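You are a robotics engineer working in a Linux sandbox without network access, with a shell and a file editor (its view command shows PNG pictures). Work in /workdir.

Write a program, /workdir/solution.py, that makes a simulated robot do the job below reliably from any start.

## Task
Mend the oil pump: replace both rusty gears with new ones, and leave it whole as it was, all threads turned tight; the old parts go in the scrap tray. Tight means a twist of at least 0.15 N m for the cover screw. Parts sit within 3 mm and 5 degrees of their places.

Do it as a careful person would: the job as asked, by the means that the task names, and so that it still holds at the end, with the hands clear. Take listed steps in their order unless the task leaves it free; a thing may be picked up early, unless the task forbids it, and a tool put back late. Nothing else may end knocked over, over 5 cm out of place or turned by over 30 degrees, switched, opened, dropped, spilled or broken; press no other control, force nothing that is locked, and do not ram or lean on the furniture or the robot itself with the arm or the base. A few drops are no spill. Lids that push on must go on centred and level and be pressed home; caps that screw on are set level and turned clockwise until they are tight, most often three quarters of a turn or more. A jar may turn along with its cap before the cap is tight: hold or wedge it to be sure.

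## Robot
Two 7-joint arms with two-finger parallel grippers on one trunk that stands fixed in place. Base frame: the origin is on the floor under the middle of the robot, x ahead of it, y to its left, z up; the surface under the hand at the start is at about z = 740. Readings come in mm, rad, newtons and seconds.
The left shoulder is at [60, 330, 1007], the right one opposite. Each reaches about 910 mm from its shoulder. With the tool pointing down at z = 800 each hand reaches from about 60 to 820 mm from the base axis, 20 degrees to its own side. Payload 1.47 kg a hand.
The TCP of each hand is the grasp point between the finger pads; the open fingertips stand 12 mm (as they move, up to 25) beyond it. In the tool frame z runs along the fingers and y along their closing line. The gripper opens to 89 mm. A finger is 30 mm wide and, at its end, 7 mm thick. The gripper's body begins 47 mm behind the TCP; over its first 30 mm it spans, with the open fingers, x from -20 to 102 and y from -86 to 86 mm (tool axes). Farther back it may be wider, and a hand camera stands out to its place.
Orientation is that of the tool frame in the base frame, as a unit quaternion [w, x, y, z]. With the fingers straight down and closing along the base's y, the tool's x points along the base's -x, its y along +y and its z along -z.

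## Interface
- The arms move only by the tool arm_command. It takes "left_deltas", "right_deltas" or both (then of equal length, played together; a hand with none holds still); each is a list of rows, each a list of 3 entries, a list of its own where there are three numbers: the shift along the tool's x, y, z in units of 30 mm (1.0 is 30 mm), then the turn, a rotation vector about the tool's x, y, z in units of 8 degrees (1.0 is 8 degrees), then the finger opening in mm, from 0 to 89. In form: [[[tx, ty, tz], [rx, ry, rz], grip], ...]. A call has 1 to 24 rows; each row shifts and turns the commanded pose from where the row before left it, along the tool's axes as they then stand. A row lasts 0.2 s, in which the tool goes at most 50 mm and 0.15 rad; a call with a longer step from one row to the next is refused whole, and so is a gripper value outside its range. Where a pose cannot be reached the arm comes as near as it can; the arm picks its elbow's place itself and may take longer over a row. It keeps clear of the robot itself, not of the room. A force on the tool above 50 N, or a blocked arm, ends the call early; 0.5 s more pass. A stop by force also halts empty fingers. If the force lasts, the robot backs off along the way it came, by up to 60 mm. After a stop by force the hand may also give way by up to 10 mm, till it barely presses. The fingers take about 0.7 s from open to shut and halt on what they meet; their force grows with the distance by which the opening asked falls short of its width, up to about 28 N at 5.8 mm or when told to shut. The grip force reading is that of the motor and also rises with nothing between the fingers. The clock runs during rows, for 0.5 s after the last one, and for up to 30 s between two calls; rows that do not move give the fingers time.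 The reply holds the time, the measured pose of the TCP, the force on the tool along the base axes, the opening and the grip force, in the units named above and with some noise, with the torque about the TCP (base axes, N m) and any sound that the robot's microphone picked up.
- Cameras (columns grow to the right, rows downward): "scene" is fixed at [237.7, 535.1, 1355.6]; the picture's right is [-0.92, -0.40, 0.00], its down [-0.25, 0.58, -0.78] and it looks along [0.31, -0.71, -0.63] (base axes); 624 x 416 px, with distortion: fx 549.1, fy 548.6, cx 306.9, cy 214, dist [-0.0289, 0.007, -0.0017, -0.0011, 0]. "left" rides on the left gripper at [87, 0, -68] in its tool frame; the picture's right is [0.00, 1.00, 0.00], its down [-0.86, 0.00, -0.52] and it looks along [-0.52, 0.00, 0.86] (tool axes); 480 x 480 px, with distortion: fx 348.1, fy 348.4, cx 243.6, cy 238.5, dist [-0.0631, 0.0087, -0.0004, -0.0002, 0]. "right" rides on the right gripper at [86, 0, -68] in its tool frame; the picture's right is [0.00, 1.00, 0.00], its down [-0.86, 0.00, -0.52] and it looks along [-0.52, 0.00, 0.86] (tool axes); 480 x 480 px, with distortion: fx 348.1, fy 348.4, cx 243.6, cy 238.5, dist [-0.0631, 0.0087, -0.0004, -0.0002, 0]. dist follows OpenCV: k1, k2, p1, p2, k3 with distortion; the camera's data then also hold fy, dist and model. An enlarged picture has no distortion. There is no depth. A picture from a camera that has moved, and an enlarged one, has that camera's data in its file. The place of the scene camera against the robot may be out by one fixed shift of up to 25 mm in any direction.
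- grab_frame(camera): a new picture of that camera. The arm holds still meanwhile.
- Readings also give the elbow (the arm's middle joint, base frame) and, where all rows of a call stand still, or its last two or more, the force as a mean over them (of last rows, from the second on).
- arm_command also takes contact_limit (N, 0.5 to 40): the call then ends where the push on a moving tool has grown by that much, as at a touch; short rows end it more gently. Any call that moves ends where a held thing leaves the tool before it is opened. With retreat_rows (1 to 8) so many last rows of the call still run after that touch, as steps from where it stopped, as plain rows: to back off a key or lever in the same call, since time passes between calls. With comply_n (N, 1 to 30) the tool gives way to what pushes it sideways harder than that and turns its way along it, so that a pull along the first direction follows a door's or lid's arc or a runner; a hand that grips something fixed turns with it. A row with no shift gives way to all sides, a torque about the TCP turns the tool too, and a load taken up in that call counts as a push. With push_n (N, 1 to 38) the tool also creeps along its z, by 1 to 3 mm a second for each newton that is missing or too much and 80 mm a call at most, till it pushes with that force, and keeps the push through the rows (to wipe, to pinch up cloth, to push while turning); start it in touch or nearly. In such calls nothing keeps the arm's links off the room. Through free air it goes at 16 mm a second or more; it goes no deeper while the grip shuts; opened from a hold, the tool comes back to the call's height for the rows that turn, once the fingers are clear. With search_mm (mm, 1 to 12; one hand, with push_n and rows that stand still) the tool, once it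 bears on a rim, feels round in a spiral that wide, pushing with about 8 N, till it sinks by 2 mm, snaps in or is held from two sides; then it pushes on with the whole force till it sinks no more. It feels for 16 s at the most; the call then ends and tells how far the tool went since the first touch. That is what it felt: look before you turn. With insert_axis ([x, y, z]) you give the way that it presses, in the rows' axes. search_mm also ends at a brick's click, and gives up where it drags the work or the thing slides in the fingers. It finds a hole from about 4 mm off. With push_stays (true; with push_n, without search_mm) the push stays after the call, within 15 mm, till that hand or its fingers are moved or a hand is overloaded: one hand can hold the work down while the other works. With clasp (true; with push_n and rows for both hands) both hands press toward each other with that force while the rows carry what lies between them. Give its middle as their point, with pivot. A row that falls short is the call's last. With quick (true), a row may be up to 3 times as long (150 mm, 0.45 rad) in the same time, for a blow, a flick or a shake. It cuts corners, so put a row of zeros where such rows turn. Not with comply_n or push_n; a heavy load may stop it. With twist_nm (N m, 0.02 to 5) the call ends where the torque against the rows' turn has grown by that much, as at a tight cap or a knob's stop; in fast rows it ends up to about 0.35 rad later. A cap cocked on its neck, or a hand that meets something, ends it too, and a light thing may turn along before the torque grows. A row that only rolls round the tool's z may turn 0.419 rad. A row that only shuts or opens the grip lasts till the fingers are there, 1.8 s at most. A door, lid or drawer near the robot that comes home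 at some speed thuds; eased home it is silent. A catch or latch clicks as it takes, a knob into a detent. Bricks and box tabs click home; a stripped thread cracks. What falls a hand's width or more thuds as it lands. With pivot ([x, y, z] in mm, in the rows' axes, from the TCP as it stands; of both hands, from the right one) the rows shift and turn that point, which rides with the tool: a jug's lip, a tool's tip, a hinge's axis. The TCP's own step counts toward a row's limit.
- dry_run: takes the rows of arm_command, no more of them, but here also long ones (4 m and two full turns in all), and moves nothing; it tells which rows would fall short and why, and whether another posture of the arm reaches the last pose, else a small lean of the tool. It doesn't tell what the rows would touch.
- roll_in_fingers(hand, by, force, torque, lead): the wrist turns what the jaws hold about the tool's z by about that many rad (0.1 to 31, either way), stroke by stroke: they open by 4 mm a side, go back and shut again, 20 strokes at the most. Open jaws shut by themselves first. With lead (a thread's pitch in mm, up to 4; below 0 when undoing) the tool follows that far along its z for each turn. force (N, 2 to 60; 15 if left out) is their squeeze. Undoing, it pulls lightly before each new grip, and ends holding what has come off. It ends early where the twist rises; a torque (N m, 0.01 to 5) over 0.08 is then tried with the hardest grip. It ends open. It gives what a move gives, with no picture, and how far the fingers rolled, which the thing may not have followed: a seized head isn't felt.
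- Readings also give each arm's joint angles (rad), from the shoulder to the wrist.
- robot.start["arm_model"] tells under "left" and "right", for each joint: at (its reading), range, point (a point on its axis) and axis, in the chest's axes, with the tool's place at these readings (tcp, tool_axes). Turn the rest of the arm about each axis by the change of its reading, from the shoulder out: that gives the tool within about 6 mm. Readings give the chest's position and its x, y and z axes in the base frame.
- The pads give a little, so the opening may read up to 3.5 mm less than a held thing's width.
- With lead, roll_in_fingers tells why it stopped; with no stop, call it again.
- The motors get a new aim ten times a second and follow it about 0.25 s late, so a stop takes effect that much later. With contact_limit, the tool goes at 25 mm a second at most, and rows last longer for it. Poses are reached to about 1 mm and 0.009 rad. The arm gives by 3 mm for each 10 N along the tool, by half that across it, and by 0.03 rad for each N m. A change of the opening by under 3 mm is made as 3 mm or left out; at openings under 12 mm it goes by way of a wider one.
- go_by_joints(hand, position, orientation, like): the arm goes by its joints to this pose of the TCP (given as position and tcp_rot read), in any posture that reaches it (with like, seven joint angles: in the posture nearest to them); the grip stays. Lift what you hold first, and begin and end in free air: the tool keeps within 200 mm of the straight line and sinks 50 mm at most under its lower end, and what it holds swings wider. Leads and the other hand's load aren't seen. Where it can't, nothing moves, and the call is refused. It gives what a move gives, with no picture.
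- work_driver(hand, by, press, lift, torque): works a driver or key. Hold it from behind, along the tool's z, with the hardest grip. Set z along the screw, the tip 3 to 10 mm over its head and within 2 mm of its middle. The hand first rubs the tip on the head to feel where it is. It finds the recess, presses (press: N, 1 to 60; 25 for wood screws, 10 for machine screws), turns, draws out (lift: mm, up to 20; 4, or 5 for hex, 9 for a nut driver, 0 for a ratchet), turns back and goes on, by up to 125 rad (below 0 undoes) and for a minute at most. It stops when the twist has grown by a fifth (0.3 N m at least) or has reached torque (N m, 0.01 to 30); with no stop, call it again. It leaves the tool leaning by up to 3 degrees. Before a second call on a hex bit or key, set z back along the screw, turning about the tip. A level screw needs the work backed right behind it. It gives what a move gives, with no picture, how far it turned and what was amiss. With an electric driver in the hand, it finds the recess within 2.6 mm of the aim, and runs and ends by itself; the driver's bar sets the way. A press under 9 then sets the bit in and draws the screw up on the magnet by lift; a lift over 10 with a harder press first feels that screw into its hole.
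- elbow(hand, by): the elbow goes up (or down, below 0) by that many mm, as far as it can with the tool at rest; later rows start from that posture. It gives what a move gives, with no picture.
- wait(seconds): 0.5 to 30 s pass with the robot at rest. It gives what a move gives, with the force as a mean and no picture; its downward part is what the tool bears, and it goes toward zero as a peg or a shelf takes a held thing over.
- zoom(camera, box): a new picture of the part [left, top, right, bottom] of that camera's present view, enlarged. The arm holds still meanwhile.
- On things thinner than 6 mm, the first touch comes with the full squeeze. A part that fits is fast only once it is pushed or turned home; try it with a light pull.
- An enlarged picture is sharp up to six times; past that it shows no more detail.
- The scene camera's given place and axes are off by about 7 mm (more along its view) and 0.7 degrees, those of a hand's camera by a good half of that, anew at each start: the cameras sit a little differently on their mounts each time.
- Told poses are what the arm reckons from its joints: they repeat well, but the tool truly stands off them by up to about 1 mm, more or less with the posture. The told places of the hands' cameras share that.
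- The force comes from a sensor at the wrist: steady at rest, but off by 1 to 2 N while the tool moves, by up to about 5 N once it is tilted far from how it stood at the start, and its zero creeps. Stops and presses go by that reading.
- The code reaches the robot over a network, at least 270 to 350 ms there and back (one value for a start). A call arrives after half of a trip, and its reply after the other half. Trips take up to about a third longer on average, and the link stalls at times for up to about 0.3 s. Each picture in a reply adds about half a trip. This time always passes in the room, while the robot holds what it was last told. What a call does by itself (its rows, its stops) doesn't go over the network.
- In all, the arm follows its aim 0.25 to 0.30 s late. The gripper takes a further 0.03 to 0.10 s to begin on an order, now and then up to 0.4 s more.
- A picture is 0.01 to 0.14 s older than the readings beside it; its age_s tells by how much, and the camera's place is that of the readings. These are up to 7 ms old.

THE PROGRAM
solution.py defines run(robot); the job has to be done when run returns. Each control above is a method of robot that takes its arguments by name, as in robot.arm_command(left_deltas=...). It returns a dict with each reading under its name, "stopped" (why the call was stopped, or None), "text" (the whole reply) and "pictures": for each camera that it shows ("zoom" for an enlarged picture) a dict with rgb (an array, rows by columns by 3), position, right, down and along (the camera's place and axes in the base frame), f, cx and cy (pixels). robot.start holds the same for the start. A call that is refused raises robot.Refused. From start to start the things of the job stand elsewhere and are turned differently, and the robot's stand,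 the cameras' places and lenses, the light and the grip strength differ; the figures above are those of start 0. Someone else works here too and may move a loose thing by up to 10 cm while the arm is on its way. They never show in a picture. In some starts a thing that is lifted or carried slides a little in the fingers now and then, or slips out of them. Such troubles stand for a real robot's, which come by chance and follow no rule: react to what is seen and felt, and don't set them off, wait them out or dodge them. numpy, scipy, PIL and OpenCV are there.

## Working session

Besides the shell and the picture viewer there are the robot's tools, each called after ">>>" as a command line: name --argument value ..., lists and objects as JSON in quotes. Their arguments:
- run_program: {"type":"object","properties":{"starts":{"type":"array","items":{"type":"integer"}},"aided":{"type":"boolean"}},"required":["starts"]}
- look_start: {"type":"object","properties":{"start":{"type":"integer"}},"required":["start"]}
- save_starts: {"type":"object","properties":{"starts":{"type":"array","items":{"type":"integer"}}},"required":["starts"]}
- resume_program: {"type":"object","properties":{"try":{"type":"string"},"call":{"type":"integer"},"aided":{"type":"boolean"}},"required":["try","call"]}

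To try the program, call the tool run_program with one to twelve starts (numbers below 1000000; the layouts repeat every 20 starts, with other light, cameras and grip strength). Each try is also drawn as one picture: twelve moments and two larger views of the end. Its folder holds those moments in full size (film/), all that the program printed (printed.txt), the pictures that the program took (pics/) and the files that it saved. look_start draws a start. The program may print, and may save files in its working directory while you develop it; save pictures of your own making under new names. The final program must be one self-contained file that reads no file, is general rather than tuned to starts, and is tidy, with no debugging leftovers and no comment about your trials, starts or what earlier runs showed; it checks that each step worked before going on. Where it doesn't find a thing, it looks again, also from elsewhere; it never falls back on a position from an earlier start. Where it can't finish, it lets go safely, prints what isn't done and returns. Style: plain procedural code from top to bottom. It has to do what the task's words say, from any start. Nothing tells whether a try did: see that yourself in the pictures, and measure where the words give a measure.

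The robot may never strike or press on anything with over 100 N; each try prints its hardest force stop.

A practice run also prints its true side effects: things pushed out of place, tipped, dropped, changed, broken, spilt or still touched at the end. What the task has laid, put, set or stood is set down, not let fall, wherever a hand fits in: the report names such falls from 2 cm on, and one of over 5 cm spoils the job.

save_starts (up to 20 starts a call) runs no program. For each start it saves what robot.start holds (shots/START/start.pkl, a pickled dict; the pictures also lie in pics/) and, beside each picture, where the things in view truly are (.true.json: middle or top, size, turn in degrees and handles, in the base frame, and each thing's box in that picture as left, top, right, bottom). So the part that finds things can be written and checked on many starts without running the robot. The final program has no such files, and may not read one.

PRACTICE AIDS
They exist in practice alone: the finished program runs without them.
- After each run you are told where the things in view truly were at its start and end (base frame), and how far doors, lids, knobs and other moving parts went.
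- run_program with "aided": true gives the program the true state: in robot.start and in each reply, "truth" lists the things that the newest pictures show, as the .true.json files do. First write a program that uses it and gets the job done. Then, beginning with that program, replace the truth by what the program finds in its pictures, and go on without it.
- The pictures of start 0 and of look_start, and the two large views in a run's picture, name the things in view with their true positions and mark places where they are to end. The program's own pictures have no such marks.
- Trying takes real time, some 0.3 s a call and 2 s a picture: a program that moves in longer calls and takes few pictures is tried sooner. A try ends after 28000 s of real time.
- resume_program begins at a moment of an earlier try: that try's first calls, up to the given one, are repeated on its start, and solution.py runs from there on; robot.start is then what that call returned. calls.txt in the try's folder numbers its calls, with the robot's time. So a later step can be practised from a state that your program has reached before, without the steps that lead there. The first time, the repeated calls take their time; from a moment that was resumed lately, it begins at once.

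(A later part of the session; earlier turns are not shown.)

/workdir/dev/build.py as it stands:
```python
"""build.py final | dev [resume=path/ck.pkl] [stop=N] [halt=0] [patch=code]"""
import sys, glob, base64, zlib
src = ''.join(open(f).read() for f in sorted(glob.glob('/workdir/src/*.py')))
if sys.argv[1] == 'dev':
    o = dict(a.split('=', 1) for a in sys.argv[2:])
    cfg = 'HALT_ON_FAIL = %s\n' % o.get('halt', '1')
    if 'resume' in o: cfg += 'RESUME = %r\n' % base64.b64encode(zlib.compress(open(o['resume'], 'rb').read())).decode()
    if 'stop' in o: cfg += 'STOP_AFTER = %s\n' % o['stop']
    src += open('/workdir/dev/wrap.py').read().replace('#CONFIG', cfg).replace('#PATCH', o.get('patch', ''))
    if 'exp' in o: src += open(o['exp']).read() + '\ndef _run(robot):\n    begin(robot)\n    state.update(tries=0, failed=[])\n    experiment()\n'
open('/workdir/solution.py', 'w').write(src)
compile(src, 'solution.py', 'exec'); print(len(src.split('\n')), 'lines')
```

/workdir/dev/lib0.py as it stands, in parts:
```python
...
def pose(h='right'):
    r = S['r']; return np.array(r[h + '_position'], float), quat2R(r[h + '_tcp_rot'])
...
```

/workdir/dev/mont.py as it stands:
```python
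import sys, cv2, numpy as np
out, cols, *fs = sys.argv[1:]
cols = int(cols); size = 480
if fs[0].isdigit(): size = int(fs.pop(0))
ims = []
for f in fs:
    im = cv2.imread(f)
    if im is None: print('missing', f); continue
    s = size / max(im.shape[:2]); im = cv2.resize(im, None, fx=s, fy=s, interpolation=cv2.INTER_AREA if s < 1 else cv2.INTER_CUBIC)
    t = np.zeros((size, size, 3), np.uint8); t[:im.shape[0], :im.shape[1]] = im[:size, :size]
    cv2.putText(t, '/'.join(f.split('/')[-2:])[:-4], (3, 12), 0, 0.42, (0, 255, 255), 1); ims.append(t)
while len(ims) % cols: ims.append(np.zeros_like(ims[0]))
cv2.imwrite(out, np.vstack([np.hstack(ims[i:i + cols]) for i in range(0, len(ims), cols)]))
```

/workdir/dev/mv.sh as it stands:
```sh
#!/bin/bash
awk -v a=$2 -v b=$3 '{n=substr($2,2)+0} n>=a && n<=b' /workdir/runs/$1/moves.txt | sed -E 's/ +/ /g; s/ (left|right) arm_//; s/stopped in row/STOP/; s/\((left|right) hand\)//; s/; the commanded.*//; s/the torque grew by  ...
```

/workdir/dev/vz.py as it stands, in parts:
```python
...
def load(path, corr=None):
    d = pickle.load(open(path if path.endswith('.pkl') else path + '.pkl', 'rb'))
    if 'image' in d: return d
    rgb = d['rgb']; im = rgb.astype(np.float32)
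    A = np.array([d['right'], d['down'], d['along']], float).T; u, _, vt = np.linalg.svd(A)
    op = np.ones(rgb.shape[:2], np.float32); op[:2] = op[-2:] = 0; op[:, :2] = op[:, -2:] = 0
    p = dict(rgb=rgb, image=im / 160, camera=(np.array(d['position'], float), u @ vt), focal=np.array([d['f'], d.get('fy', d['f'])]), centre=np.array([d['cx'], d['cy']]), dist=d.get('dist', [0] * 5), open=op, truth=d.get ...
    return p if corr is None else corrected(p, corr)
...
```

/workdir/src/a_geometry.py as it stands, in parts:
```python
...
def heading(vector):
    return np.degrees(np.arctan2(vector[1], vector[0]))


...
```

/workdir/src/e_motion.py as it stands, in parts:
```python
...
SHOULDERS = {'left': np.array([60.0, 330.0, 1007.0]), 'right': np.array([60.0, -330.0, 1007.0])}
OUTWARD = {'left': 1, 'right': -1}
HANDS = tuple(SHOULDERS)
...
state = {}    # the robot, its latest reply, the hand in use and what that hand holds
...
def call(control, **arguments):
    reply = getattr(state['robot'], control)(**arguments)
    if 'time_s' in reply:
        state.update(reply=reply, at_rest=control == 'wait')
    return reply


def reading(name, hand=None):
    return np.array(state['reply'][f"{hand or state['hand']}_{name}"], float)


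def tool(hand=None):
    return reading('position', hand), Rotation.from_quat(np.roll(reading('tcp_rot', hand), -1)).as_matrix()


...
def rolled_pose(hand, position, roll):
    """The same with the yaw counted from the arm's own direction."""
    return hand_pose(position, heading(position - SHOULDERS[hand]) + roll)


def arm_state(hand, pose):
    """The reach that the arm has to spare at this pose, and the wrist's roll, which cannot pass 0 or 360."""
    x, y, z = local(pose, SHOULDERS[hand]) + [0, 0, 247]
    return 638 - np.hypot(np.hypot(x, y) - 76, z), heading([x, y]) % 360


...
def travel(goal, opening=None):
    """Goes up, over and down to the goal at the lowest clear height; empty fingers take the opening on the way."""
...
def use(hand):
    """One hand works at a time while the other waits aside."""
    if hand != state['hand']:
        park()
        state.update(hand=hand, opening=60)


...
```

```bash
cd /workdir && head -3 runs/026_start4/printed.txt; W=330 dev/mv.sh 026_start4 1 30 | sed -E 's/ F \[.*gf [0-9]+//'; python3 dev/mont.py v/a.png 2 640 runs/026_start4/film/08* runs/026_start4/film/11*
```

```text
left start 0.0 [ 337.  199. 1118.] roll 25 [63, -37, -24, 121, -14, 93, -138] [  16.  461. 1271.] None
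left SWITCH 4.4 [ 337.  199. 1118.] roll 25 [-110, 39, 151, 121, -18, 94, -134] [  34.  478. 1264.] None
left  6.0 [ 450.  200. 1090.] roll 40 [-110, 19, 137, 110, -13, 84, -129] [  74.  396. 1297.] None
 6.0 #2 rows 3 p [450.3,200.5,1090.3] roll 39.9 lean 0.3 j56 [-13.0,84.0] bend 82 | | 
 8.3 #3 rows 7 p [600.3,79.4,905.4] roll 50.0 lean 0.2 j56 [25.0,66.0] bend 62 | | 
 18.6 #5 rows 24 p [600.3,79.3,905.5] roll 242.1 lean 0.2 j56 [48.0,76.0] bend 62 | | 
 20.7 #6 rows 6 p [600.4,80.4,904.9] roll 289.9 lean 0.4 j56 [54.0,80.0] bend 62 | | 
 26.6 #7 rows 24 p [487.2,176.8,1045.1] roll 91.9 lean 0.3 j56 [12.0,77.0] bend 75 | | 
 29.0 #8 rows 8 p [449.6,209.0,1091.5] roll 25.0 lean 0.3 j56 [14.0,85.0] bend 82 | | 
 31.6 #9 rows 8 p [279.3,399.3,1080.2] roll 50.3 lean 0.4 j56 [14.0,95.0] bend 92 | | 
 34.6 #10 rows 10 p [400.0,130.8,868.6] roll 35.1 lean 0.4 j56 [22.0,48.0] bend 44 | | 
 38.7 #11 rows 16 p [400.6,131.0,870.7] roll 159.7 lean 0.2 j56 [49.0,63.0] bend 45 | | 
 41.1 #12 rows 7 p [619.7,260.0,869.0] roll 159.9 lean 0.2 j56 [51.0,71.0] bend 54 | | 
 43.5 #13 rows 8 p [400.4,299.1,870.9] roll 100.1 lean 0.4 j56 [41.0,57.0] bend 45 | | 
 48.2 #14 rows 19 p [550.9,0.4,898.1] roll 280.3 lean 0.7 j56 [65.0,89.0] bend 62 | | 
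 52.2 #15 rows 8 p [508.0,-85.6,881.2] roll 252.9 lean 0.2 j56 [-21.0,63.0] bend 60 | | left hand out of reach,approached as far as the arm can: row 6 (row 6: the arm would meet the other arm; short by 18.0 mm and 0.122 rad)
 56.9 #16 rows 18 p [400.0,130.1,869.9] roll 100.0 lean 0.3 j56 [-46.0,60.0] bend 44 | | 
 61.6 #17 rows 15 p [484.9,-135.2,869.8] roll 237.5 lean 0.3 j56 [-70.0,89.0] bend 62 | | 
 63.3 #18 rows 16 p [465.0,-81.6,890.9] roll 222.7 lean 0.1 j56 [-80.0,100.0] bend 58 | | left hand out of reach,approached as far as the arm can: row 2 (row 2: the arm would meet the other arm; short by 16.0 mm and 0.052 rad)
 64.4 #19 rows 19 p [466.7,-81.5,890.3] roll 220.8 lean 0.1 j56 [-80.0,100.0] bend 58 | | left hand out of reach,approached as far as the arm can: row 1 (row 1: the arm would meet the other arm; short by 6.0 mm and 0.105 rad)
 65.4 #20 rows 16 p [466.6,-81.6,890.3] roll 220.8 lean 0.1 j56 [-80.0,100.0] bend 58 | | left hand out of reach,approached as far as the arm can: row 1 (row 1: the arm would meet the other arm; short by 34.0 mm and 0.14 rad)
```

View /workdir/v/a.png

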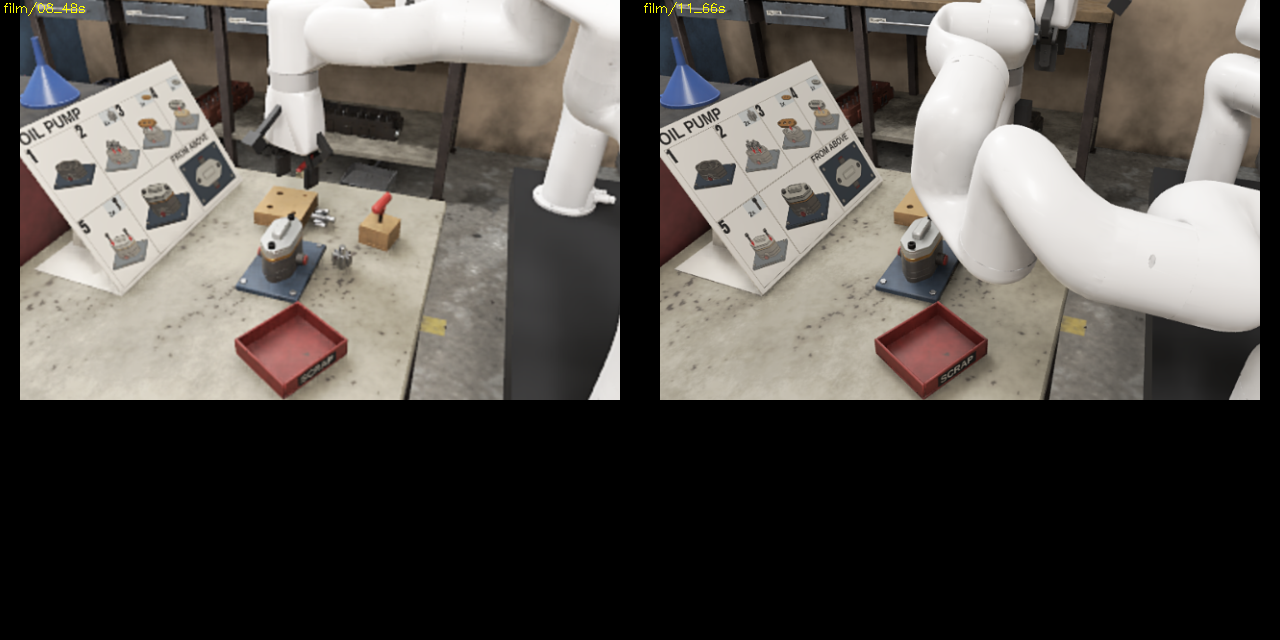

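```bash
cd /workdir && cat > dev/x6.py <<'E'

def experiment():
    def show(tag):
        print(state['hand'][0], tag, state['reply']['time_s'], np.round(tool()[0], 1), 'roll %.0f' % arm_state(state['hand'], tool())[1], np.round(np.degrees(reading('joint angles'))).astype(int).tolist(), np.round(reading('elbow')), state['reply']['stopped'] or '')
    mode = int(abs(reading('position', 'left')[0]) * 10) % 1 if False else MODES[round(reading('position', 'left')[0])]
    def switch():
        j = reading('joint angles'); pose = tool()
        if abs(j[2]) < np.radians(30): return
        if mode == 'elbow':
            call('elbow', hand=state['hand'], by=250); show('  ELBOW'); return
        like = np.r_[j[0] + j[2] * np.cos(j[1]), j[1] * np.cos(j[2]), 0, j[3], 0, j[5], j[6]]
        like[0] = -OUTWARD[state['hand']] * np.radians(heading(pose[0] - SHOULDERS[state['hand']]))
        try:
            call('go_by_joints', hand=state['hand'], position=pose[0].tolist(), orientation=np.roll(Rotation.from_matrix(pose[1]).as_quat(), 1).tolist(), like=like.tolist()); show('  JOINTS')
        except state['robot'].Refused as e: print('refused', e)
    print(mode)
    state['hand'] = 'right'
    for hand in HANDS:
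        use(hand)
        o = OUTWARD[hand]; show('start'); switch()
        for x, y, z, roll in ((600, 80, 905, 50), (600, 80, 905, 290), (450, 210, 1090, 25), (280, 400, 1080, 50), (400, 130, 870, 35), (400, 130, 870, 160), (620, 260, 870, 160), (400, 300, 870, 100), (550, 0, 900, 280), (484, -136, 870, 237), (400, 130, 870, 100), (484, -136, 870, 237), (280, 400, 1080, 50), (600, -20, 920, 60)):
            goal = rolled_pose(hand, np.array([x, y * o, z], float), roll * o)
            try: travel(goal, 60); show('')
            except Mishap as e: show('SHORT')
            switch()
E
python3 - <<'E'
import pickle
m={round(pickle.load(open(f'/workdir/shots/{n}/start.pkl','rb'))['left_position'][0]):k for n,k in ((4,'elbow'),(1,'joints'))}
m={k+d:v for k,v in m.items() for d in (-1,0,1)}
open('/workdir/dev/x6.py','a').write('MODES = %r\n'%m); print(m)
E
python3 dev/build.py dev exp=dev/x6.py
```

```text
{336: 'elbow', 337: 'elbow', 338: 'elbow', 344: 'joints', 345: 'joints', 346: 'joints'}
1624 lines
```

>>> run_program --starts '[4,1]' --aided true

```text
start 4: the program ran to its end; ended at 129 s after 38 calls; force stops 0; side effects: none; picture: runs/027_start4/film.png
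truly, at the start (base frame, mm): new gear middle [453.0, 45.0, 764.0], turned -66.0 degrees; new gear middle [526.0, -76.0, 757.0], turned -91.0 degrees; wear plate middle [550.0, 80.0, 799.0], turned -90.0 degrees; pump cover middle [550.0, 80.0, 817.0], turned -90.0 degrees; cover screw middle [550.0, 124.0, 806.0], turned -90.0 degrees; cover screw middle [550.0, 36.0, 806.0], turned -90.0 degrees; scrap tray top [467.0, 259.0, 744.0], turned -119.0 degrees; hex key middle [409.0, -63.0, 788.0], turned -102.0 degrees; key block middle [409.0, -63.0, 760.0], turned -102.0 degrees; scrap tray middle [467.0, 259.0, 755.0], turned -119.0 degrees; gear block middle [609.0, -91.0, 755.0], turned -89.0 degrees
truly, at the end (base frame, mm): new gear middle [453.0, 45.0, 764.0], turned -66.0 degrees; new gear middle [526.0, -76.0, 757.0], turned -91.0 degrees; wear plate middle [550.0, 80.0, 799.0], turned -90.0 degrees; pump cover middle [550.0, 80.0, 817.0], turned -90.0 degrees; cover screw middle [550.0, 124.0, 806.0], turned -90.0 degrees; cover screw middle [550.0, 36.0, 806.0], turned -90.0 degrees; scrap tray top [467.0, 259.0, 744.0], turned -119.0 degrees; gear block middle [609.0, -91.0, 755.0], turned -89.0 degrees; hex key middle [409.0, -63.0, 788.0], turned -102.0 degrees; key block middle [409.0, -63.0, 760.0], turned -102.0 degrees; leaflet middle [859.0, 20.0, 873.0], turned -93.0 degrees; scrap tray middle [467.0, 259.0, 755.0], turned -119.0 degrees; rod flange nut middle [440.0, 510.0, 746.0], turned -73.0 degrees; copper bearing shell middle [528.0, 490.0, 760.0], turned 180.0 degrees; silver bearing shell middle [572.0, 490.0, 760.0], turned 180.0 degrees; shell board middle [550.0, 525.0, 751.0], turned -180.0 degrees
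  394. 1224.] 
l  30.0 [401.1 129.5 869.4] roll 35 [46, -6, -16, 141, -2, 45, -144] [  84.  325. 1304.] 
l  34.1 [399.9 130.6 869.6] roll 160 [37, -6, -6, 141, -1, 45, -19] [  79.  323. 1304.] 
l  36.4 [620.  258.9 870.4] roll 160 [23, 25, -18, 102, 9, 55, -26] [ 221.  279. 1252.] 
l  38.8 [399.1 300.3 869. ] roll 100 [22, -17, -17, 151, -7, 45, -74] [  29.  358. 1302.] 
l  43.7 [551.3   0.3 900.3] roll 280 [37, 27, -4, 92, 2, 61, 99] [ 204.  225. 1245.] 
l  46.0 [ 484.8 -136.2  870.7] roll 237 [43, 36, 6, 82, -4, 62, 59] [ 214.  178. 1211.] 
l  49.8 [398.3 130.4 869.8] roll 100 [17, -6, 13, 141, 3, 45, -82] [  73.  313. 1304.] 
l  53.7 [ 485.2 -136.9  868.6] roll 237 [42, 37, 8, 81, -5, 63, 60] [ 218.  177. 1208.] 
l  58.6 [ 281.4  401.9 1078.2] roll 50 [28, -57, -25, 136, -21, 98, -101] [-122.  453. 1208.] 
l  62.4 [600.4 -20.4 920.5] roll 60 [47, 39, -21, 72, 14, 71, -127] [ 226.  181. 1205.] 
r start 66.1 [ 279.5 -400.  1080.1] roll 327 [17, -53, -19, 136, -15, 95, -126] [-131. -407. 1222.] 
r  70.4 [599.3 -79.4 904.7] roll 310 [34, 28, -11, 91, 5, 62, -133] [ 216. -237. 1243.] 
r  78.9 [599.2 -79.5 904. ] roll 70 [64, 38, -52, 90, 32, 67, 91] [ 187. -164. 1219.] 
r   ELBOW 80.7 [599.4 -79.5 903.8] roll 70 [34, 27, -11, 91, 6, 62, 106] [ 215. -238. 1244.] 
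r  88.9 [ 449.7 -209.4 1089.9] roll 335 [22, -14, -4, 111, -1, 82, -154] [  44. -341. 1304.] 
r  91.6 [ 278.4 -398.9 1080.4] roll 310 [1, -50, -11, 137, -8, 93, -119] [-131. -342. 1235.] 
r  94.4 [ 400.9 -131.   869.4] roll 325 [29, -6, 1, 141, 0, 45, -145] [  79. -318. 1304.] 
r  98.5 [ 400.3 -130.2  869.6] roll 200 [22, -6, 9, 141, 1, 45, -21] [  75. -315. 1304.] 
r  100.9 [ 619.7 -259.8  869.1] roll 200 [9, 24, -2, 102, 1, 54, -21] [ 224. -306. 1254.] 
r  103.5 [ 399.8 -299.8  869.6] roll 260 [6, -17, -1, 151, -1, 45, -80] [  27. -335. 1303.] 
r  108.2 [551.2   0.  899. ] roll 80 [26, 27, 9, 92, -5, 61, 103] [ 218. -243. 1244.] 
r  110.6 [483.9 136.6 870.6] roll 123 [33, 38, 20, 82, -14, 63, 65] [ 234. -195. 1207.] 
r  114.5 [ 399.  -130.5  869.9] roll 260 [-1, -8, 31, 142, 6, 45, -85] [  67. -303. 1303.] 
r   ELBOW 115.6 [ 399.  -130.6  870. ] roll 260 [-1, -7, 31, 141, 6, 45, -84] [  67. -303. 1303.] 
r  119.6 [483.4 136.5 868.4] roll 123 [32, 39, 22, 81, -15, 63, 65] [ 237. -196. 1205.] 
r  124.5 [ 279.3 -399.7 1078.2] roll 310 [14, -53, -18, 137, -14, 94, -110] [-134. -394. 1224.] 
r  129.0 [598.1  19.9 919.8] roll 300 [34, 37, -2, 73, 1, 70, -121] [ 240. -209. 1210.] 
 129.0 #38 END real 150

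start 1: the program ran to its end; ended at 139 s after 41 calls; force stops 0; side effects: none; picture: runs/027_start1/film.png
truly, at the start (base frame, mm): new gear middle [516.0, 70.0, 764.0], turned -173.0 degrees; new gear middle [698.0, -70.0, 764.0], turned 180.0 degrees; wear plate middle [600.0, 80.0, 799.0], turned -90.0 degrees; pump cover middle [600.0, 80.0, 817.0], turned -90.0 degrees; cover screw middle [600.0, 124.0, 806.0], turned -90.0 degrees; cover screw middle [600.0, 36.0, 806.0], turned -90.0 degrees; scrap tray top [589.0, 287.0, 744.0], turned -75.0 degrees; hex key middle [452.0, -98.0, 788.0], turned -96.0 degrees; key block middle [452.0, -98.0, 760.0], turned -96.0 degrees; gear block middle [590.0, -95.0, 755.0], turned -90.0 degrees; scrap tray middle [589.0, 287.0, 755.0], turned -75.0 degrees
truly, at the end (base frame, mm): new gear middle [516.0, 70.0, 764.0], turned -173.0 degrees; new gear middle [698.0, -70.0, 764.0], turned 180.0 degrees; wear plate middle [600.0, 80.0, 799.0], turned -90.0 degrees; pump cover middle [600.0, 80.0, 817.0], turned -90.0 degrees; cover screw middle [600.0, 124.0, 806.0], turned -90.0 degrees; cover screw middle [600.0, 36.0, 806.0], turned -90.0 degrees; scrap tray top [589.0, 287.0, 744.0], turned -75.0 degrees; gear block middle [590.0, -95.0, 755.0], turned -90.0 degrees; hex key middle [452.0, -98.0, 788.0], turned -96.0 degrees; key block middle [452.0, -98.0, 760.0], turned -96.0 degrees; scrap tray middle [589.0, 287.0, 755.0], turned -75.0 degrees; leaflet middle [873.0, 197.0, 873.0], turned -93.0 degrees; rod flange nut middle [490.0, 510.0, 746.0], turned -73.0 degrees; copper bearing shell middle [578.0, 490.0, 760.0], turned 180.0 degrees
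 41.2 [399.6 298.7 870.3] roll 100 [5, -17, 1, 151, 0, 45, -80] [  26.  332. 1303.] 
l  45.9 [550.6   0.3 898.1] roll 280 [25, 28, 10, 92, -6, 62, 104] [ 220.  243. 1243.] 
l  48.5 [ 482.8 -136.3  870.7] roll 237 [32, 38, 21, 82, -14, 63, 65] [ 235.  198. 1208.] 
l  52.5 [400.4 130.5 869.3] roll 100 [-5, -7, 35, 141, 6, 45, -84] [  67.  300. 1303.] 
l   JOINTS 54.3 [400.  130.9 869.1] roll 100 [28, -6, 2, 142, 0, 44, -80] [  77.  319. 1304.] 
l  58.2 [ 485.4 -136.3  869.2] roll 237 [50, 37, -3, 81, 2, 62, 56] [ 203.  165. 1209.] 
l  62.4 [ 279.1  401.1 1077.5] roll 50 [38, -62, -28, 136, -25, 101, -94] [-110.  495. 1187.] 
l  66.1 [599.  -21.1 917.5] roll 60 [54, 42, -33, 71, 22, 73, -131] [ 216.  161. 1196.] 
l   JOINTS 67.8 [599.  -21.3 917.6] roll 60 [35, 37, -2, 72, 1, 71, -121] [ 242.  206. 1207.] 
r start 72.3 [ 280.4 -399.8 1079.5] roll 328 [6, -51, -13, 137, -10, 93, -134] [-132. -361. 1232.] 
r  76.6 [600.  -80.4 906.3] roll 310 [24, 27, 1, 90, -1, 63, -130] [ 225. -256. 1244.] 
r  85.1 [600.  -81.4 903.7] roll 70 [54, 32, -37, 91, 21, 64, 97] [ 198. -194. 1233.] 
r   JOINTS 86.8 [599.7 -81.7 903.4] roll 70 [32, 27, -8, 92, 4, 61, 107] [ 217. -243. 1244.] 
r  95.0 [ 450.2 -210.5 1089.6] roll 335 [19, -14, -2, 111, 0, 82, -155] [  44. -338. 1304.] 
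r  98.3 [ 280.8 -399.3 1079.4] roll 310 [-1, -49, -9, 137, -7, 92, -120] [-129. -334. 1237.] 
r  101.3 [ 401.8 -130.5  870.4] roll 325 [27, -6, 4, 141, 0, 45, -145] [  78. -317. 1304.] 
r  106.2 [ 399.1 -131.   870.2] roll 200 [19, -6, 11, 141, 2, 45, -21] [  75. -314. 1304.] 
r  108.5 [ 620.8 -260.6  869.8] roll 200 [7, 24, 0, 102, 0, 54, -20] [ 224. -310. 1254.] 
r  111.0 [ 399.1 -299.3  869.7] roll 260 [4, -17, 1, 151, 0, 45, -80] [  27. -331. 1303.] 
r  115.8 [550.3  -0.4 899.6] roll 80 [25, 27, 11, 93, -6, 61, 104] [ 218. -246. 1245.] 
r  118.0 [485.2 136.  871.9] roll 123 [32, 38, 22, 81, -15, 63, 65] [ 236. -197. 1207.] 
r  121.9 [ 399.9 -129.8  869.2] roll 260 [-6, -8, 36, 141, 7, 45, -85] [  67. -300. 1303.] 
r   JOINTS 123.7 [ 400.1 -129.3  869.3] roll 260 [29, -6, 1, 141, 0, 45, -80] [  78. -318. 1304.] 
r  127.6 [482.6 135.4 869.9] roll 123 [49, 36, -1, 82, 1, 62, 56] [ 203. -169. 1212.] 
r  132.5 [ 281.4 -400.2 1078.9] roll 310 [38, -61, -28, 135, -25, 101, -94] [-108. -493. 1191.] 
r  136.3 [599.4  20.1 918.8] roll 300 [54, 41, -32, 72, 21, 73, -131] [ 216. -163. 1198.] 
r   JOINTS 138.8 [599.5  20.  918.5] roll 300 [35, 37, -3, 72, 1, 70, -120] [ 241. -206. 1208.] 
 138.8 #41 END real 164
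```

```bash
cd /workdir && ls && wc -l src/* && cat src/a_geometry.py src/e_motion.py
```

```text
dev
pics
runs
shots
solution.py
src
start0
v
  161 src/a_geometry.py
  152 src/b_seeing.py
   78 src/c_models.py
   94 src/d_finding.py
  253 src/e_motion.py
  328 src/f_handling.py
  359 src/g_job.py
 1425 total
import functools

import cv2
import numpy as np
from scipy import ndimage
from scipy.optimize import least_squares
from scipy.spatial import ConvexHull
from scipy.spatial.transform import Rotation

TABLE = 740.0
UP = np.array([0.0, 0.0, 1.0])


# ---------------------------------------------------------------- geometry

def turn(axis, degrees):
    """Rotation matrix about 'x', 'y' or 'z'."""
    return Rotation.from_euler(axis, degrees, degrees=True).as_matrix()


def spin(vector):
    """Rotation matrix of a rotation vector in degrees."""
    return Rotation.from_rotvec(vector, degrees=True).as_matrix()


def spin_of(matrix):
    return Rotation.from_matrix(matrix).as_rotvec(degrees=True)


def wrap(angle, period=360.0):
    return (angle + period / 2) % period - period / 2


def heading(vector):
    return np.degrees(np.arctan2(vector[1], vector[0]))


def length(vector):
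    return float(np.linalg.norm(vector))


def at_height(point, z):
    return np.array([point[0], point[1], z], float)


def flat_pose(x, y, z, yaw):
    """A pose is a pair of position and rotation matrix."""
    return np.array([x, y, z], float), turn('z', yaw)


def placed(pose, points):
    return np.asarray(points, float) @ pose[1].T + pose[0]


def local(pose, points):
    return (np.asarray(points, float) - pose[0]) @ pose[1]


def compose(a, b):
    return placed(a, b[0]), a[1] @ b[1]


def relative(a, b):
    return local(a, b[0]), a[1].T @ b[1]


def inverse(pose):
    return -pose[0] @ pose[1], pose[1].T


def raised(pose, height):
    return pose[0] + UP * height, pose[1]


def tilt_of(pose):
    return np.degrees(np.arccos(np.clip(pose[1][2, 2], -1, 1)))


def yaw_of(pose):
    return heading(pose[1][:, 0])


# ---------------------------------------------------------------- shapes

def circle(radius, x=0.0, y=0.0, corners=24):
    angles = np.arange(corners) * 2 * np.pi / corners
    return np.c_[x + radius * np.cos(angles), y + radius * np.sin(angles)]


def mirrored(*quarter):
    return np.array([(x * i, y * j) for x, y in quarter for i in (1, -1) for j in (1, -1)], float)


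def box(xs, ys, zs):
    return np.array([(x, y, z) for x in xs for y in ys for z in zs], float)


def prism(outline, low, high):
    return np.vstack([np.c_[outline, np.full(len(outline), z)] for z in (low, high)])


def lathe(*rings, x=0.0):
    """A round solid from its (radius, height) rings."""
    return np.vstack([np.c_[circle(radius, x), np.full(24, z)] for radius, z in rings])


def bore(radius, x, z):
    """A flat lens that stands for the rim of a hole."""
    return np.vstack([lathe((radius, z + 0.05), x=x), [x, 0, z + 0.6], [x, 0, z - 0.6]])


def shape(solids, spacing, above=-np.inf):
    """Convex solids, with their face planes and with sample points along their edges."""
    planes, samples = [], []
    for corners in solids:
        hull = ConvexHull(corners)
        planes.append(np.unique(hull.equations.round(5), axis=0))
        for face, others in enumerate(hull.neighbors):
            for k, other in enumerate(others):
                first, second = hull.equations[face, :3], hull.equations[other, :3]
                if other < face or first @ second > 0.9999:
                    continue
                a, b = corners[np.delete(hull.simplices[face], k)]
                count = int(np.ceil(length(b - a) / spacing))
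                points = [a + (b - a) * (i + 0.5) / count for i in range(count)]
                samples += [[point, (b - a) / count, first, second] for point in points if point[2] > above]
    points, steps, first, second = np.array(samples).transpose(1, 0, 2)
    return dict(solids=solids, planes=planes, points=points, steps=steps, first=first, second=second)


def corners_of(body, pose):
    return placed(pose, np.vstack(body['solids']))


def distances(body, pose, points):
    """From each point to the body; too small rather than too large, and below zero inside."""
    points = local(pose, points)
    return np.min([(points @ planes[:, :3].T + planes[:, 3]).max(1) for planes in body['planes']], axis=0)


def gap(one, other):
    """The distance between two pairs of body and pose."""
    return min(distances(*a, placed(b[1], b[0]['points'])).min() for a, b in ((one, other), (other, one)))


def seen_edges(body, pose, eye):
    """Indices of the edge samples that show from the eye, as outline or as a sharp crease."""
    eye = local(pose, eye)
    rays = eye - body['points']
    first, second = (body['first'] * rays).sum(1) > 0, (body['second'] * rays).sum(1) > 0
    sharp = (body['first'] * body['second']).sum(1) < 0.75
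    index = np.flatnonzero((first != second) | (first & second & sharp))
    starts = body['points'][index]
    clear = np.ones(len(index), bool)
    for planes in body['planes']:
        near, far = starts @ planes[:, :3].T + planes[:, 3] + 0.02, planes[:, :3] @ eye + planes[:, 3]
        crossing = near / np.where(near == far, 1e-9, near - far)
        enters = np.where(far < near, crossing, 0).max(1).clip(0)
        leaves = np.where(far >= near, crossing, 1).min(1)
        clear &= enters >= leaves
    return index[clear]


# ---------------------------------------------------------------- the robot

SHOULDERS = {'left': np.array([60.0, 330.0, 1007.0]), 'right': np.array([60.0, -330.0, 1007.0])}
OUTWARD = {'left': 1, 'right': -1}
HANDS = tuple(SHOULDERS)
DOWN = np.diag([-1.0, 1.0, -1.0])

state = {}    # the robot, its latest reply, the hand in use and what that hand holds
things = {}   # name: pose, for all that is known and not in the hand
fitted = {}   # name: pose in the pump's frame, for the parts that sit in the pump


class Mishap(Exception):
    """A step did not come out as it should; the message says what was seen or felt."""


def kind_of(name):
    return 'gear' if name.startswith(('old gear', 'new gear')) else name


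def call(control, **arguments):
    reply = getattr(state['robot'], control)(**arguments)
    if 'time_s' in reply:
        state.update(reply=reply, at_rest=control == 'wait')
    return reply


def reading(name, hand=None):
    return np.array(state['reply'][f"{hand or state['hand']}_{name}"], float)


def tool(hand=None):
    return reading('position', hand), Rotation.from_quat(np.roll(reading('tcp_rot', hand), -1)).as_matrix()


def come_to_rest():
    if not state['at_rest']:
        call('wait', seconds=0.5)


def hand_pose(position, yaw, pitch=0):
    """A tool that points down; a pitch above zero lifts the side with the camera."""
    return np.array(position, float), turn('z', yaw) @ turn('y', pitch) @ DOWN


def rolled_pose(hand, position, roll):
    """The same with the yaw counted from the arm's own direction."""
    return hand_pose(position, heading(position - SHOULDERS[hand]) + roll)


def arm_state(hand, pose):
    """The reach that the arm has to spare at this pose, and the wrist's roll, which cannot pass 0 or 360."""
    x, y, z = local(pose, SHOULDERS[hand]) + [0, 0, 247]
    return 638 - np.hypot(np.hypot(x, y) - 76, z), heading([x, y]) % 360


def wrist_bend(hand, pose):
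    """About how far the tool is bent from the forearm; at zero the wrist flips over and loses much of its reach."""
    x, y, z = local(pose, SHOULDERS[hand]) + [0, 0, 247]
    span = np.hypot(np.hypot(x, y) - 76, z)
    inner = np.arccos(np.clip((351 ** 2 + span ** 2 - 298 ** 2) / (2 * 351 * span), -1, 1))
    return 77 + np.degrees(np.arcsin(z / span) - inner)


def within_reach(hand, pose, spare=4):
    """The pose, drawn level toward the shoulder as far as needed."""
    inward = at_height(SHOULDERS[hand] - pose[0], 0)
    for _ in range(6):
        pose = pose[0] + max(0, spare - arm_state(hand, pose)[0]) * inward / length(inward), pose[1]
    return pose


def reaching(point, hands=HANDS):
    """The hands that can work straight down on this point."""
    return [hand for hand in hands if arm_state(hand, hand_pose(at_height(point, TABLE + 150), 0))[0] > 4]


def stance(pose, roll):
    """Six numbers that a move can blend: the position, the yaw as the wrist counts it, and the lean."""
    quaternion = Rotation.from_matrix(pose[1] @ DOWN).as_quat()
    yaw = 2 * heading([quaternion[3], quaternion[2]])
    about = heading(pose[0] - SHOULDERS[state['hand']]) + roll
    return np.r_[pose[0], about + wrap(yaw - about), spin_of(turn('z', -yaw) @ pose[1] @ DOWN)[:2]]


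def stances(goal):
    """The stance of the hand in use, now and at the goal."""
    roll = 180 + OUTWARD[state['hand']] * np.degrees(reading('joint angles')[6])
    return stance(tool(), roll), stance(goal, arm_state(state['hand'], goal)[1])


def line(start, end, step=40):
    """The poses of the rows from one stance to another."""
    change = end - start
    count = max(1, int(np.ceil(max(length(change[:3]) / step, (abs(change[3]) + length(change[4:])) / 8.2))))
    blends = [start + change * (i + 1) / count for i in range(count)]
    return [(blend[:3], turn('z', blend[3]) @ spin([*blend[4:], 0]) @ DOWN) for blend in blends]


def row(shift=(0, 0, 0), rotation=(0, 0, 0), opening=None):
    return [[float(mm) / 30 for mm in shift], [float(degrees) / 8 for degrees in rotation],
            float(state['opening'] if opening is None else opening)]


def rows_through(poses):
    steps = [relative(a, b) for a, b in zip([tool()] + poses, poses)]
    return [row(shift, spin_of(rotation)) for shift, rotation in steps]


def play(rows, **limits):
    """Runs rows on the hand in use; gives the reason if they were stopped."""
    for first in range(0, len(rows), 24):
        stopped = call('arm_command', **{state['hand'] + '_deltas': rows[first:first + 24]}, **limits)['stopped']
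        if state['held'] and (reading('width') < state['width'] - 6 or 'left the tool' in (stopped or '')):
            name, state['held'] = state['held'], None
            things[name] = compose(tool(), state['hold'])
            state['astray'].add(name)
            raise Mishap(f'the {name} has left the fingers')
        if stopped:
            return stopped
    return None


def move(goal, step=40, **limits):
    """Goes straight to the goal; gives the reason if it was stopped."""
    start, end = stances(goal)
    end[3] = start[3] + wrap(end[3] - start[3])
    return play(rows_through(line(start, end, step)), **limits)


def set_opening(opening):
    state['opening'] = opening
    play([row()])


def moving_bulks(pose, opening):
    bulks = [(hand_bulk(int(opening)), pose)]
    return bulks + [(BULKS[kind_of(state['held'])], compose(pose, state['hold']))] if state['held'] else bulks


def room(bulks, ignore=()):
    """The least distance from these bodies to the known things."""
    return min([gap(bulk, (BULKS[kind_of(name)], pose)) for bulk in bulks for name, pose in things.items()
                if name not in ignore], default=np.inf)


def lowest(bulks):
    return min(corners_of(*bulk)[:, 2].min() for bulk in bulks)


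def travel(goal, opening=None):
    """Goes up, over and down to the goal at the lowest clear height; empty fingers take the opening on the way."""
    hand = state['hand']
    start, end = stances(goal)
    widths = [state['width']] if state['held'] else {state['opening'], opening or state['opening']}
    for height in np.arange(min(start[2], end[2]), 1120, 12):
        corners = [start] + [np.r_[ends[:2], max(ends[2], height), ends[3:]] for ends in (start, end)] + [end]
        rise, over, fall = ([within_reach(hand, pose, 2) for pose in line(a, b)] for a, b in zip(corners, corners[1:]))
        sweep = (moving_bulks(pose, width) for pose in line(corners[1], corners[2], 25) + rise[-1:] for width in widths)
        if all(lowest(bulks) > TABLE + 12 and room(bulks) > 16 for bulks in sweep):
            break
    rise = rise + rise[-1:] if corners[1][2] > start[2] + 1 else []
    fall = over[-1:] + fall if corners[2][2] > end[2] + 1 else []
    rows = rows_through(rise + over + fall)
    if opening is not None:
        state['opening'] = opening
        rows[len(rise):] = [[shift, rotation, float(opening)] for shift, rotation, _ in rows[len(rise):]]
    stopped = play(rows)
    shift, rotation = relative(tool(), goal)
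    if stopped or length(shift) > 8 or length(spin_of(rotation)) > 4:
        state['failed'].append(goal)
        raise Mishap(f'the {hand} hand did not get to its goal ({stopped or "it fell short"})')


def park():
    outward = OUTWARD[state['hand']]
    travel(hand_pose([280, 400 * outward, 1080], 50 * outward), 60)


def use(hand):
    """One hand works at a time while the other waits aside."""
    if hand != state['hand']:
        park()
        state.update(hand=hand, opening=60)


def ease(hand, pose, opening, ignore=()):
    """How comfortable this pose is for the hand, by room, reach and turning; None where it will not do."""
    spare, roll = arm_state(hand, pose)
    spare = min(spare, arm_state(hand, raised(pose, 55))[0])
    bulks, lean = moving_bulks(pose, opening), 180 - tilt_of(pose)
    if spare < 3 or not 20 < roll < 340 or wrist_bend(hand, pose) < 10 or lowest(bulks[:1]) < TABLE + lean / 10:
        return None
    if any(length(pose[0][:2] - failed[0][:2]) < 15 and length(spin_of(pose[1].T @ failed[1])) < 12 for failed in state['failed']):
        return None
    free = room(bulks, ignore)
    if free < 2:
        return None
    effort = abs(roll - arm_state(hand, tool(hand))[1]) / 90 + lean / 8 + 3 * (hand != state['hand'])
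    return min(free, 18) + min(spare, 30) / 5 - effort


def easiest(hands, poses, opening, ignore=()):
    """The best pair of hand and pose, or None."""
    scored = [(ease(hand, pose, opening, ignore), hand, pose) for hand in hands for pose in poses]
    best = max((entry for entry in scored if entry[0] is not None), key=lambda entry: entry[0], default=None)
    return best and best[1:]


# ---------------------------------------------------------------- looking

def axes_of(data):
    return Rotation.from_matrix(np.array([data['right'], data['down'], data['along']], float).T).as_matrix()


def lens_of(data):
    return dict(focal=np.array([data['f'], data.get('fy', data['f'])]), centre=np.array([data['cx'], data['cy']]),
                dist=data.get('dist', np.zeros(5)), frame=len(data['rgb']))


def picture_from(hand, data):
    """A hand camera's picture with its corrected place, and with the fingers left out."""
    mount = state['mounts'][hand]
    pose = reading('position', hand), axes_of(data) @ mount[1].T
    image = data['rgb'].astype(np.float32) / 160
    picture = dict(lens_of(data), image=image, tool=pose, camera=compose(pose, mount),
                   open=np.pad(np.ones(image.shape[:2], np.float32)[2:-2, 2:-2], 2))
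    fingers = [placed(pose, solid) for solid in hand_solids(reading('width', hand))[:6]]
    return without(corrected(picture, state['corrections'][hand]), fingers, 2)


def look(points=None):
    """A picture by the hand in use, enlarged round the points if there are any."""
    hand = state['hand']
    come_to_rest()
    if points is None:
        return picture_from(hand, call('grab_frame', camera=hand)['pictures'][hand])
    view = dict(state['lenses'][hand], camera=compose(tool(), state['mounts'][hand]))
    pixels, frame = to_pixels(corrected(view, state['corrections'][hand]), points), view['frame']
    half = int(np.clip(np.ptp(pixels, axis=0).max() / 2 + 8, frame / 12, frame / 2))
    x, y = (int(np.clip(middle, half, frame - half)) for middle in (pixels.min(0) + pixels.max(0)) / 2)
    return picture_from(hand, call('zoom', camera=hand, box=[x - half, y - half, x + half, y + half])['pictures']['zoom'])


def around(point, radius):
    return point + radius * np.vstack([np.eye(3), -np.eye(3)])


def apart_from(picture, names, margin=3):
    """The picture with these things left out."""
    return without(picture, [placed(things[name], solid) for name in names for solid in BULKS[kind_of(name)]['solids']], margin)
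```

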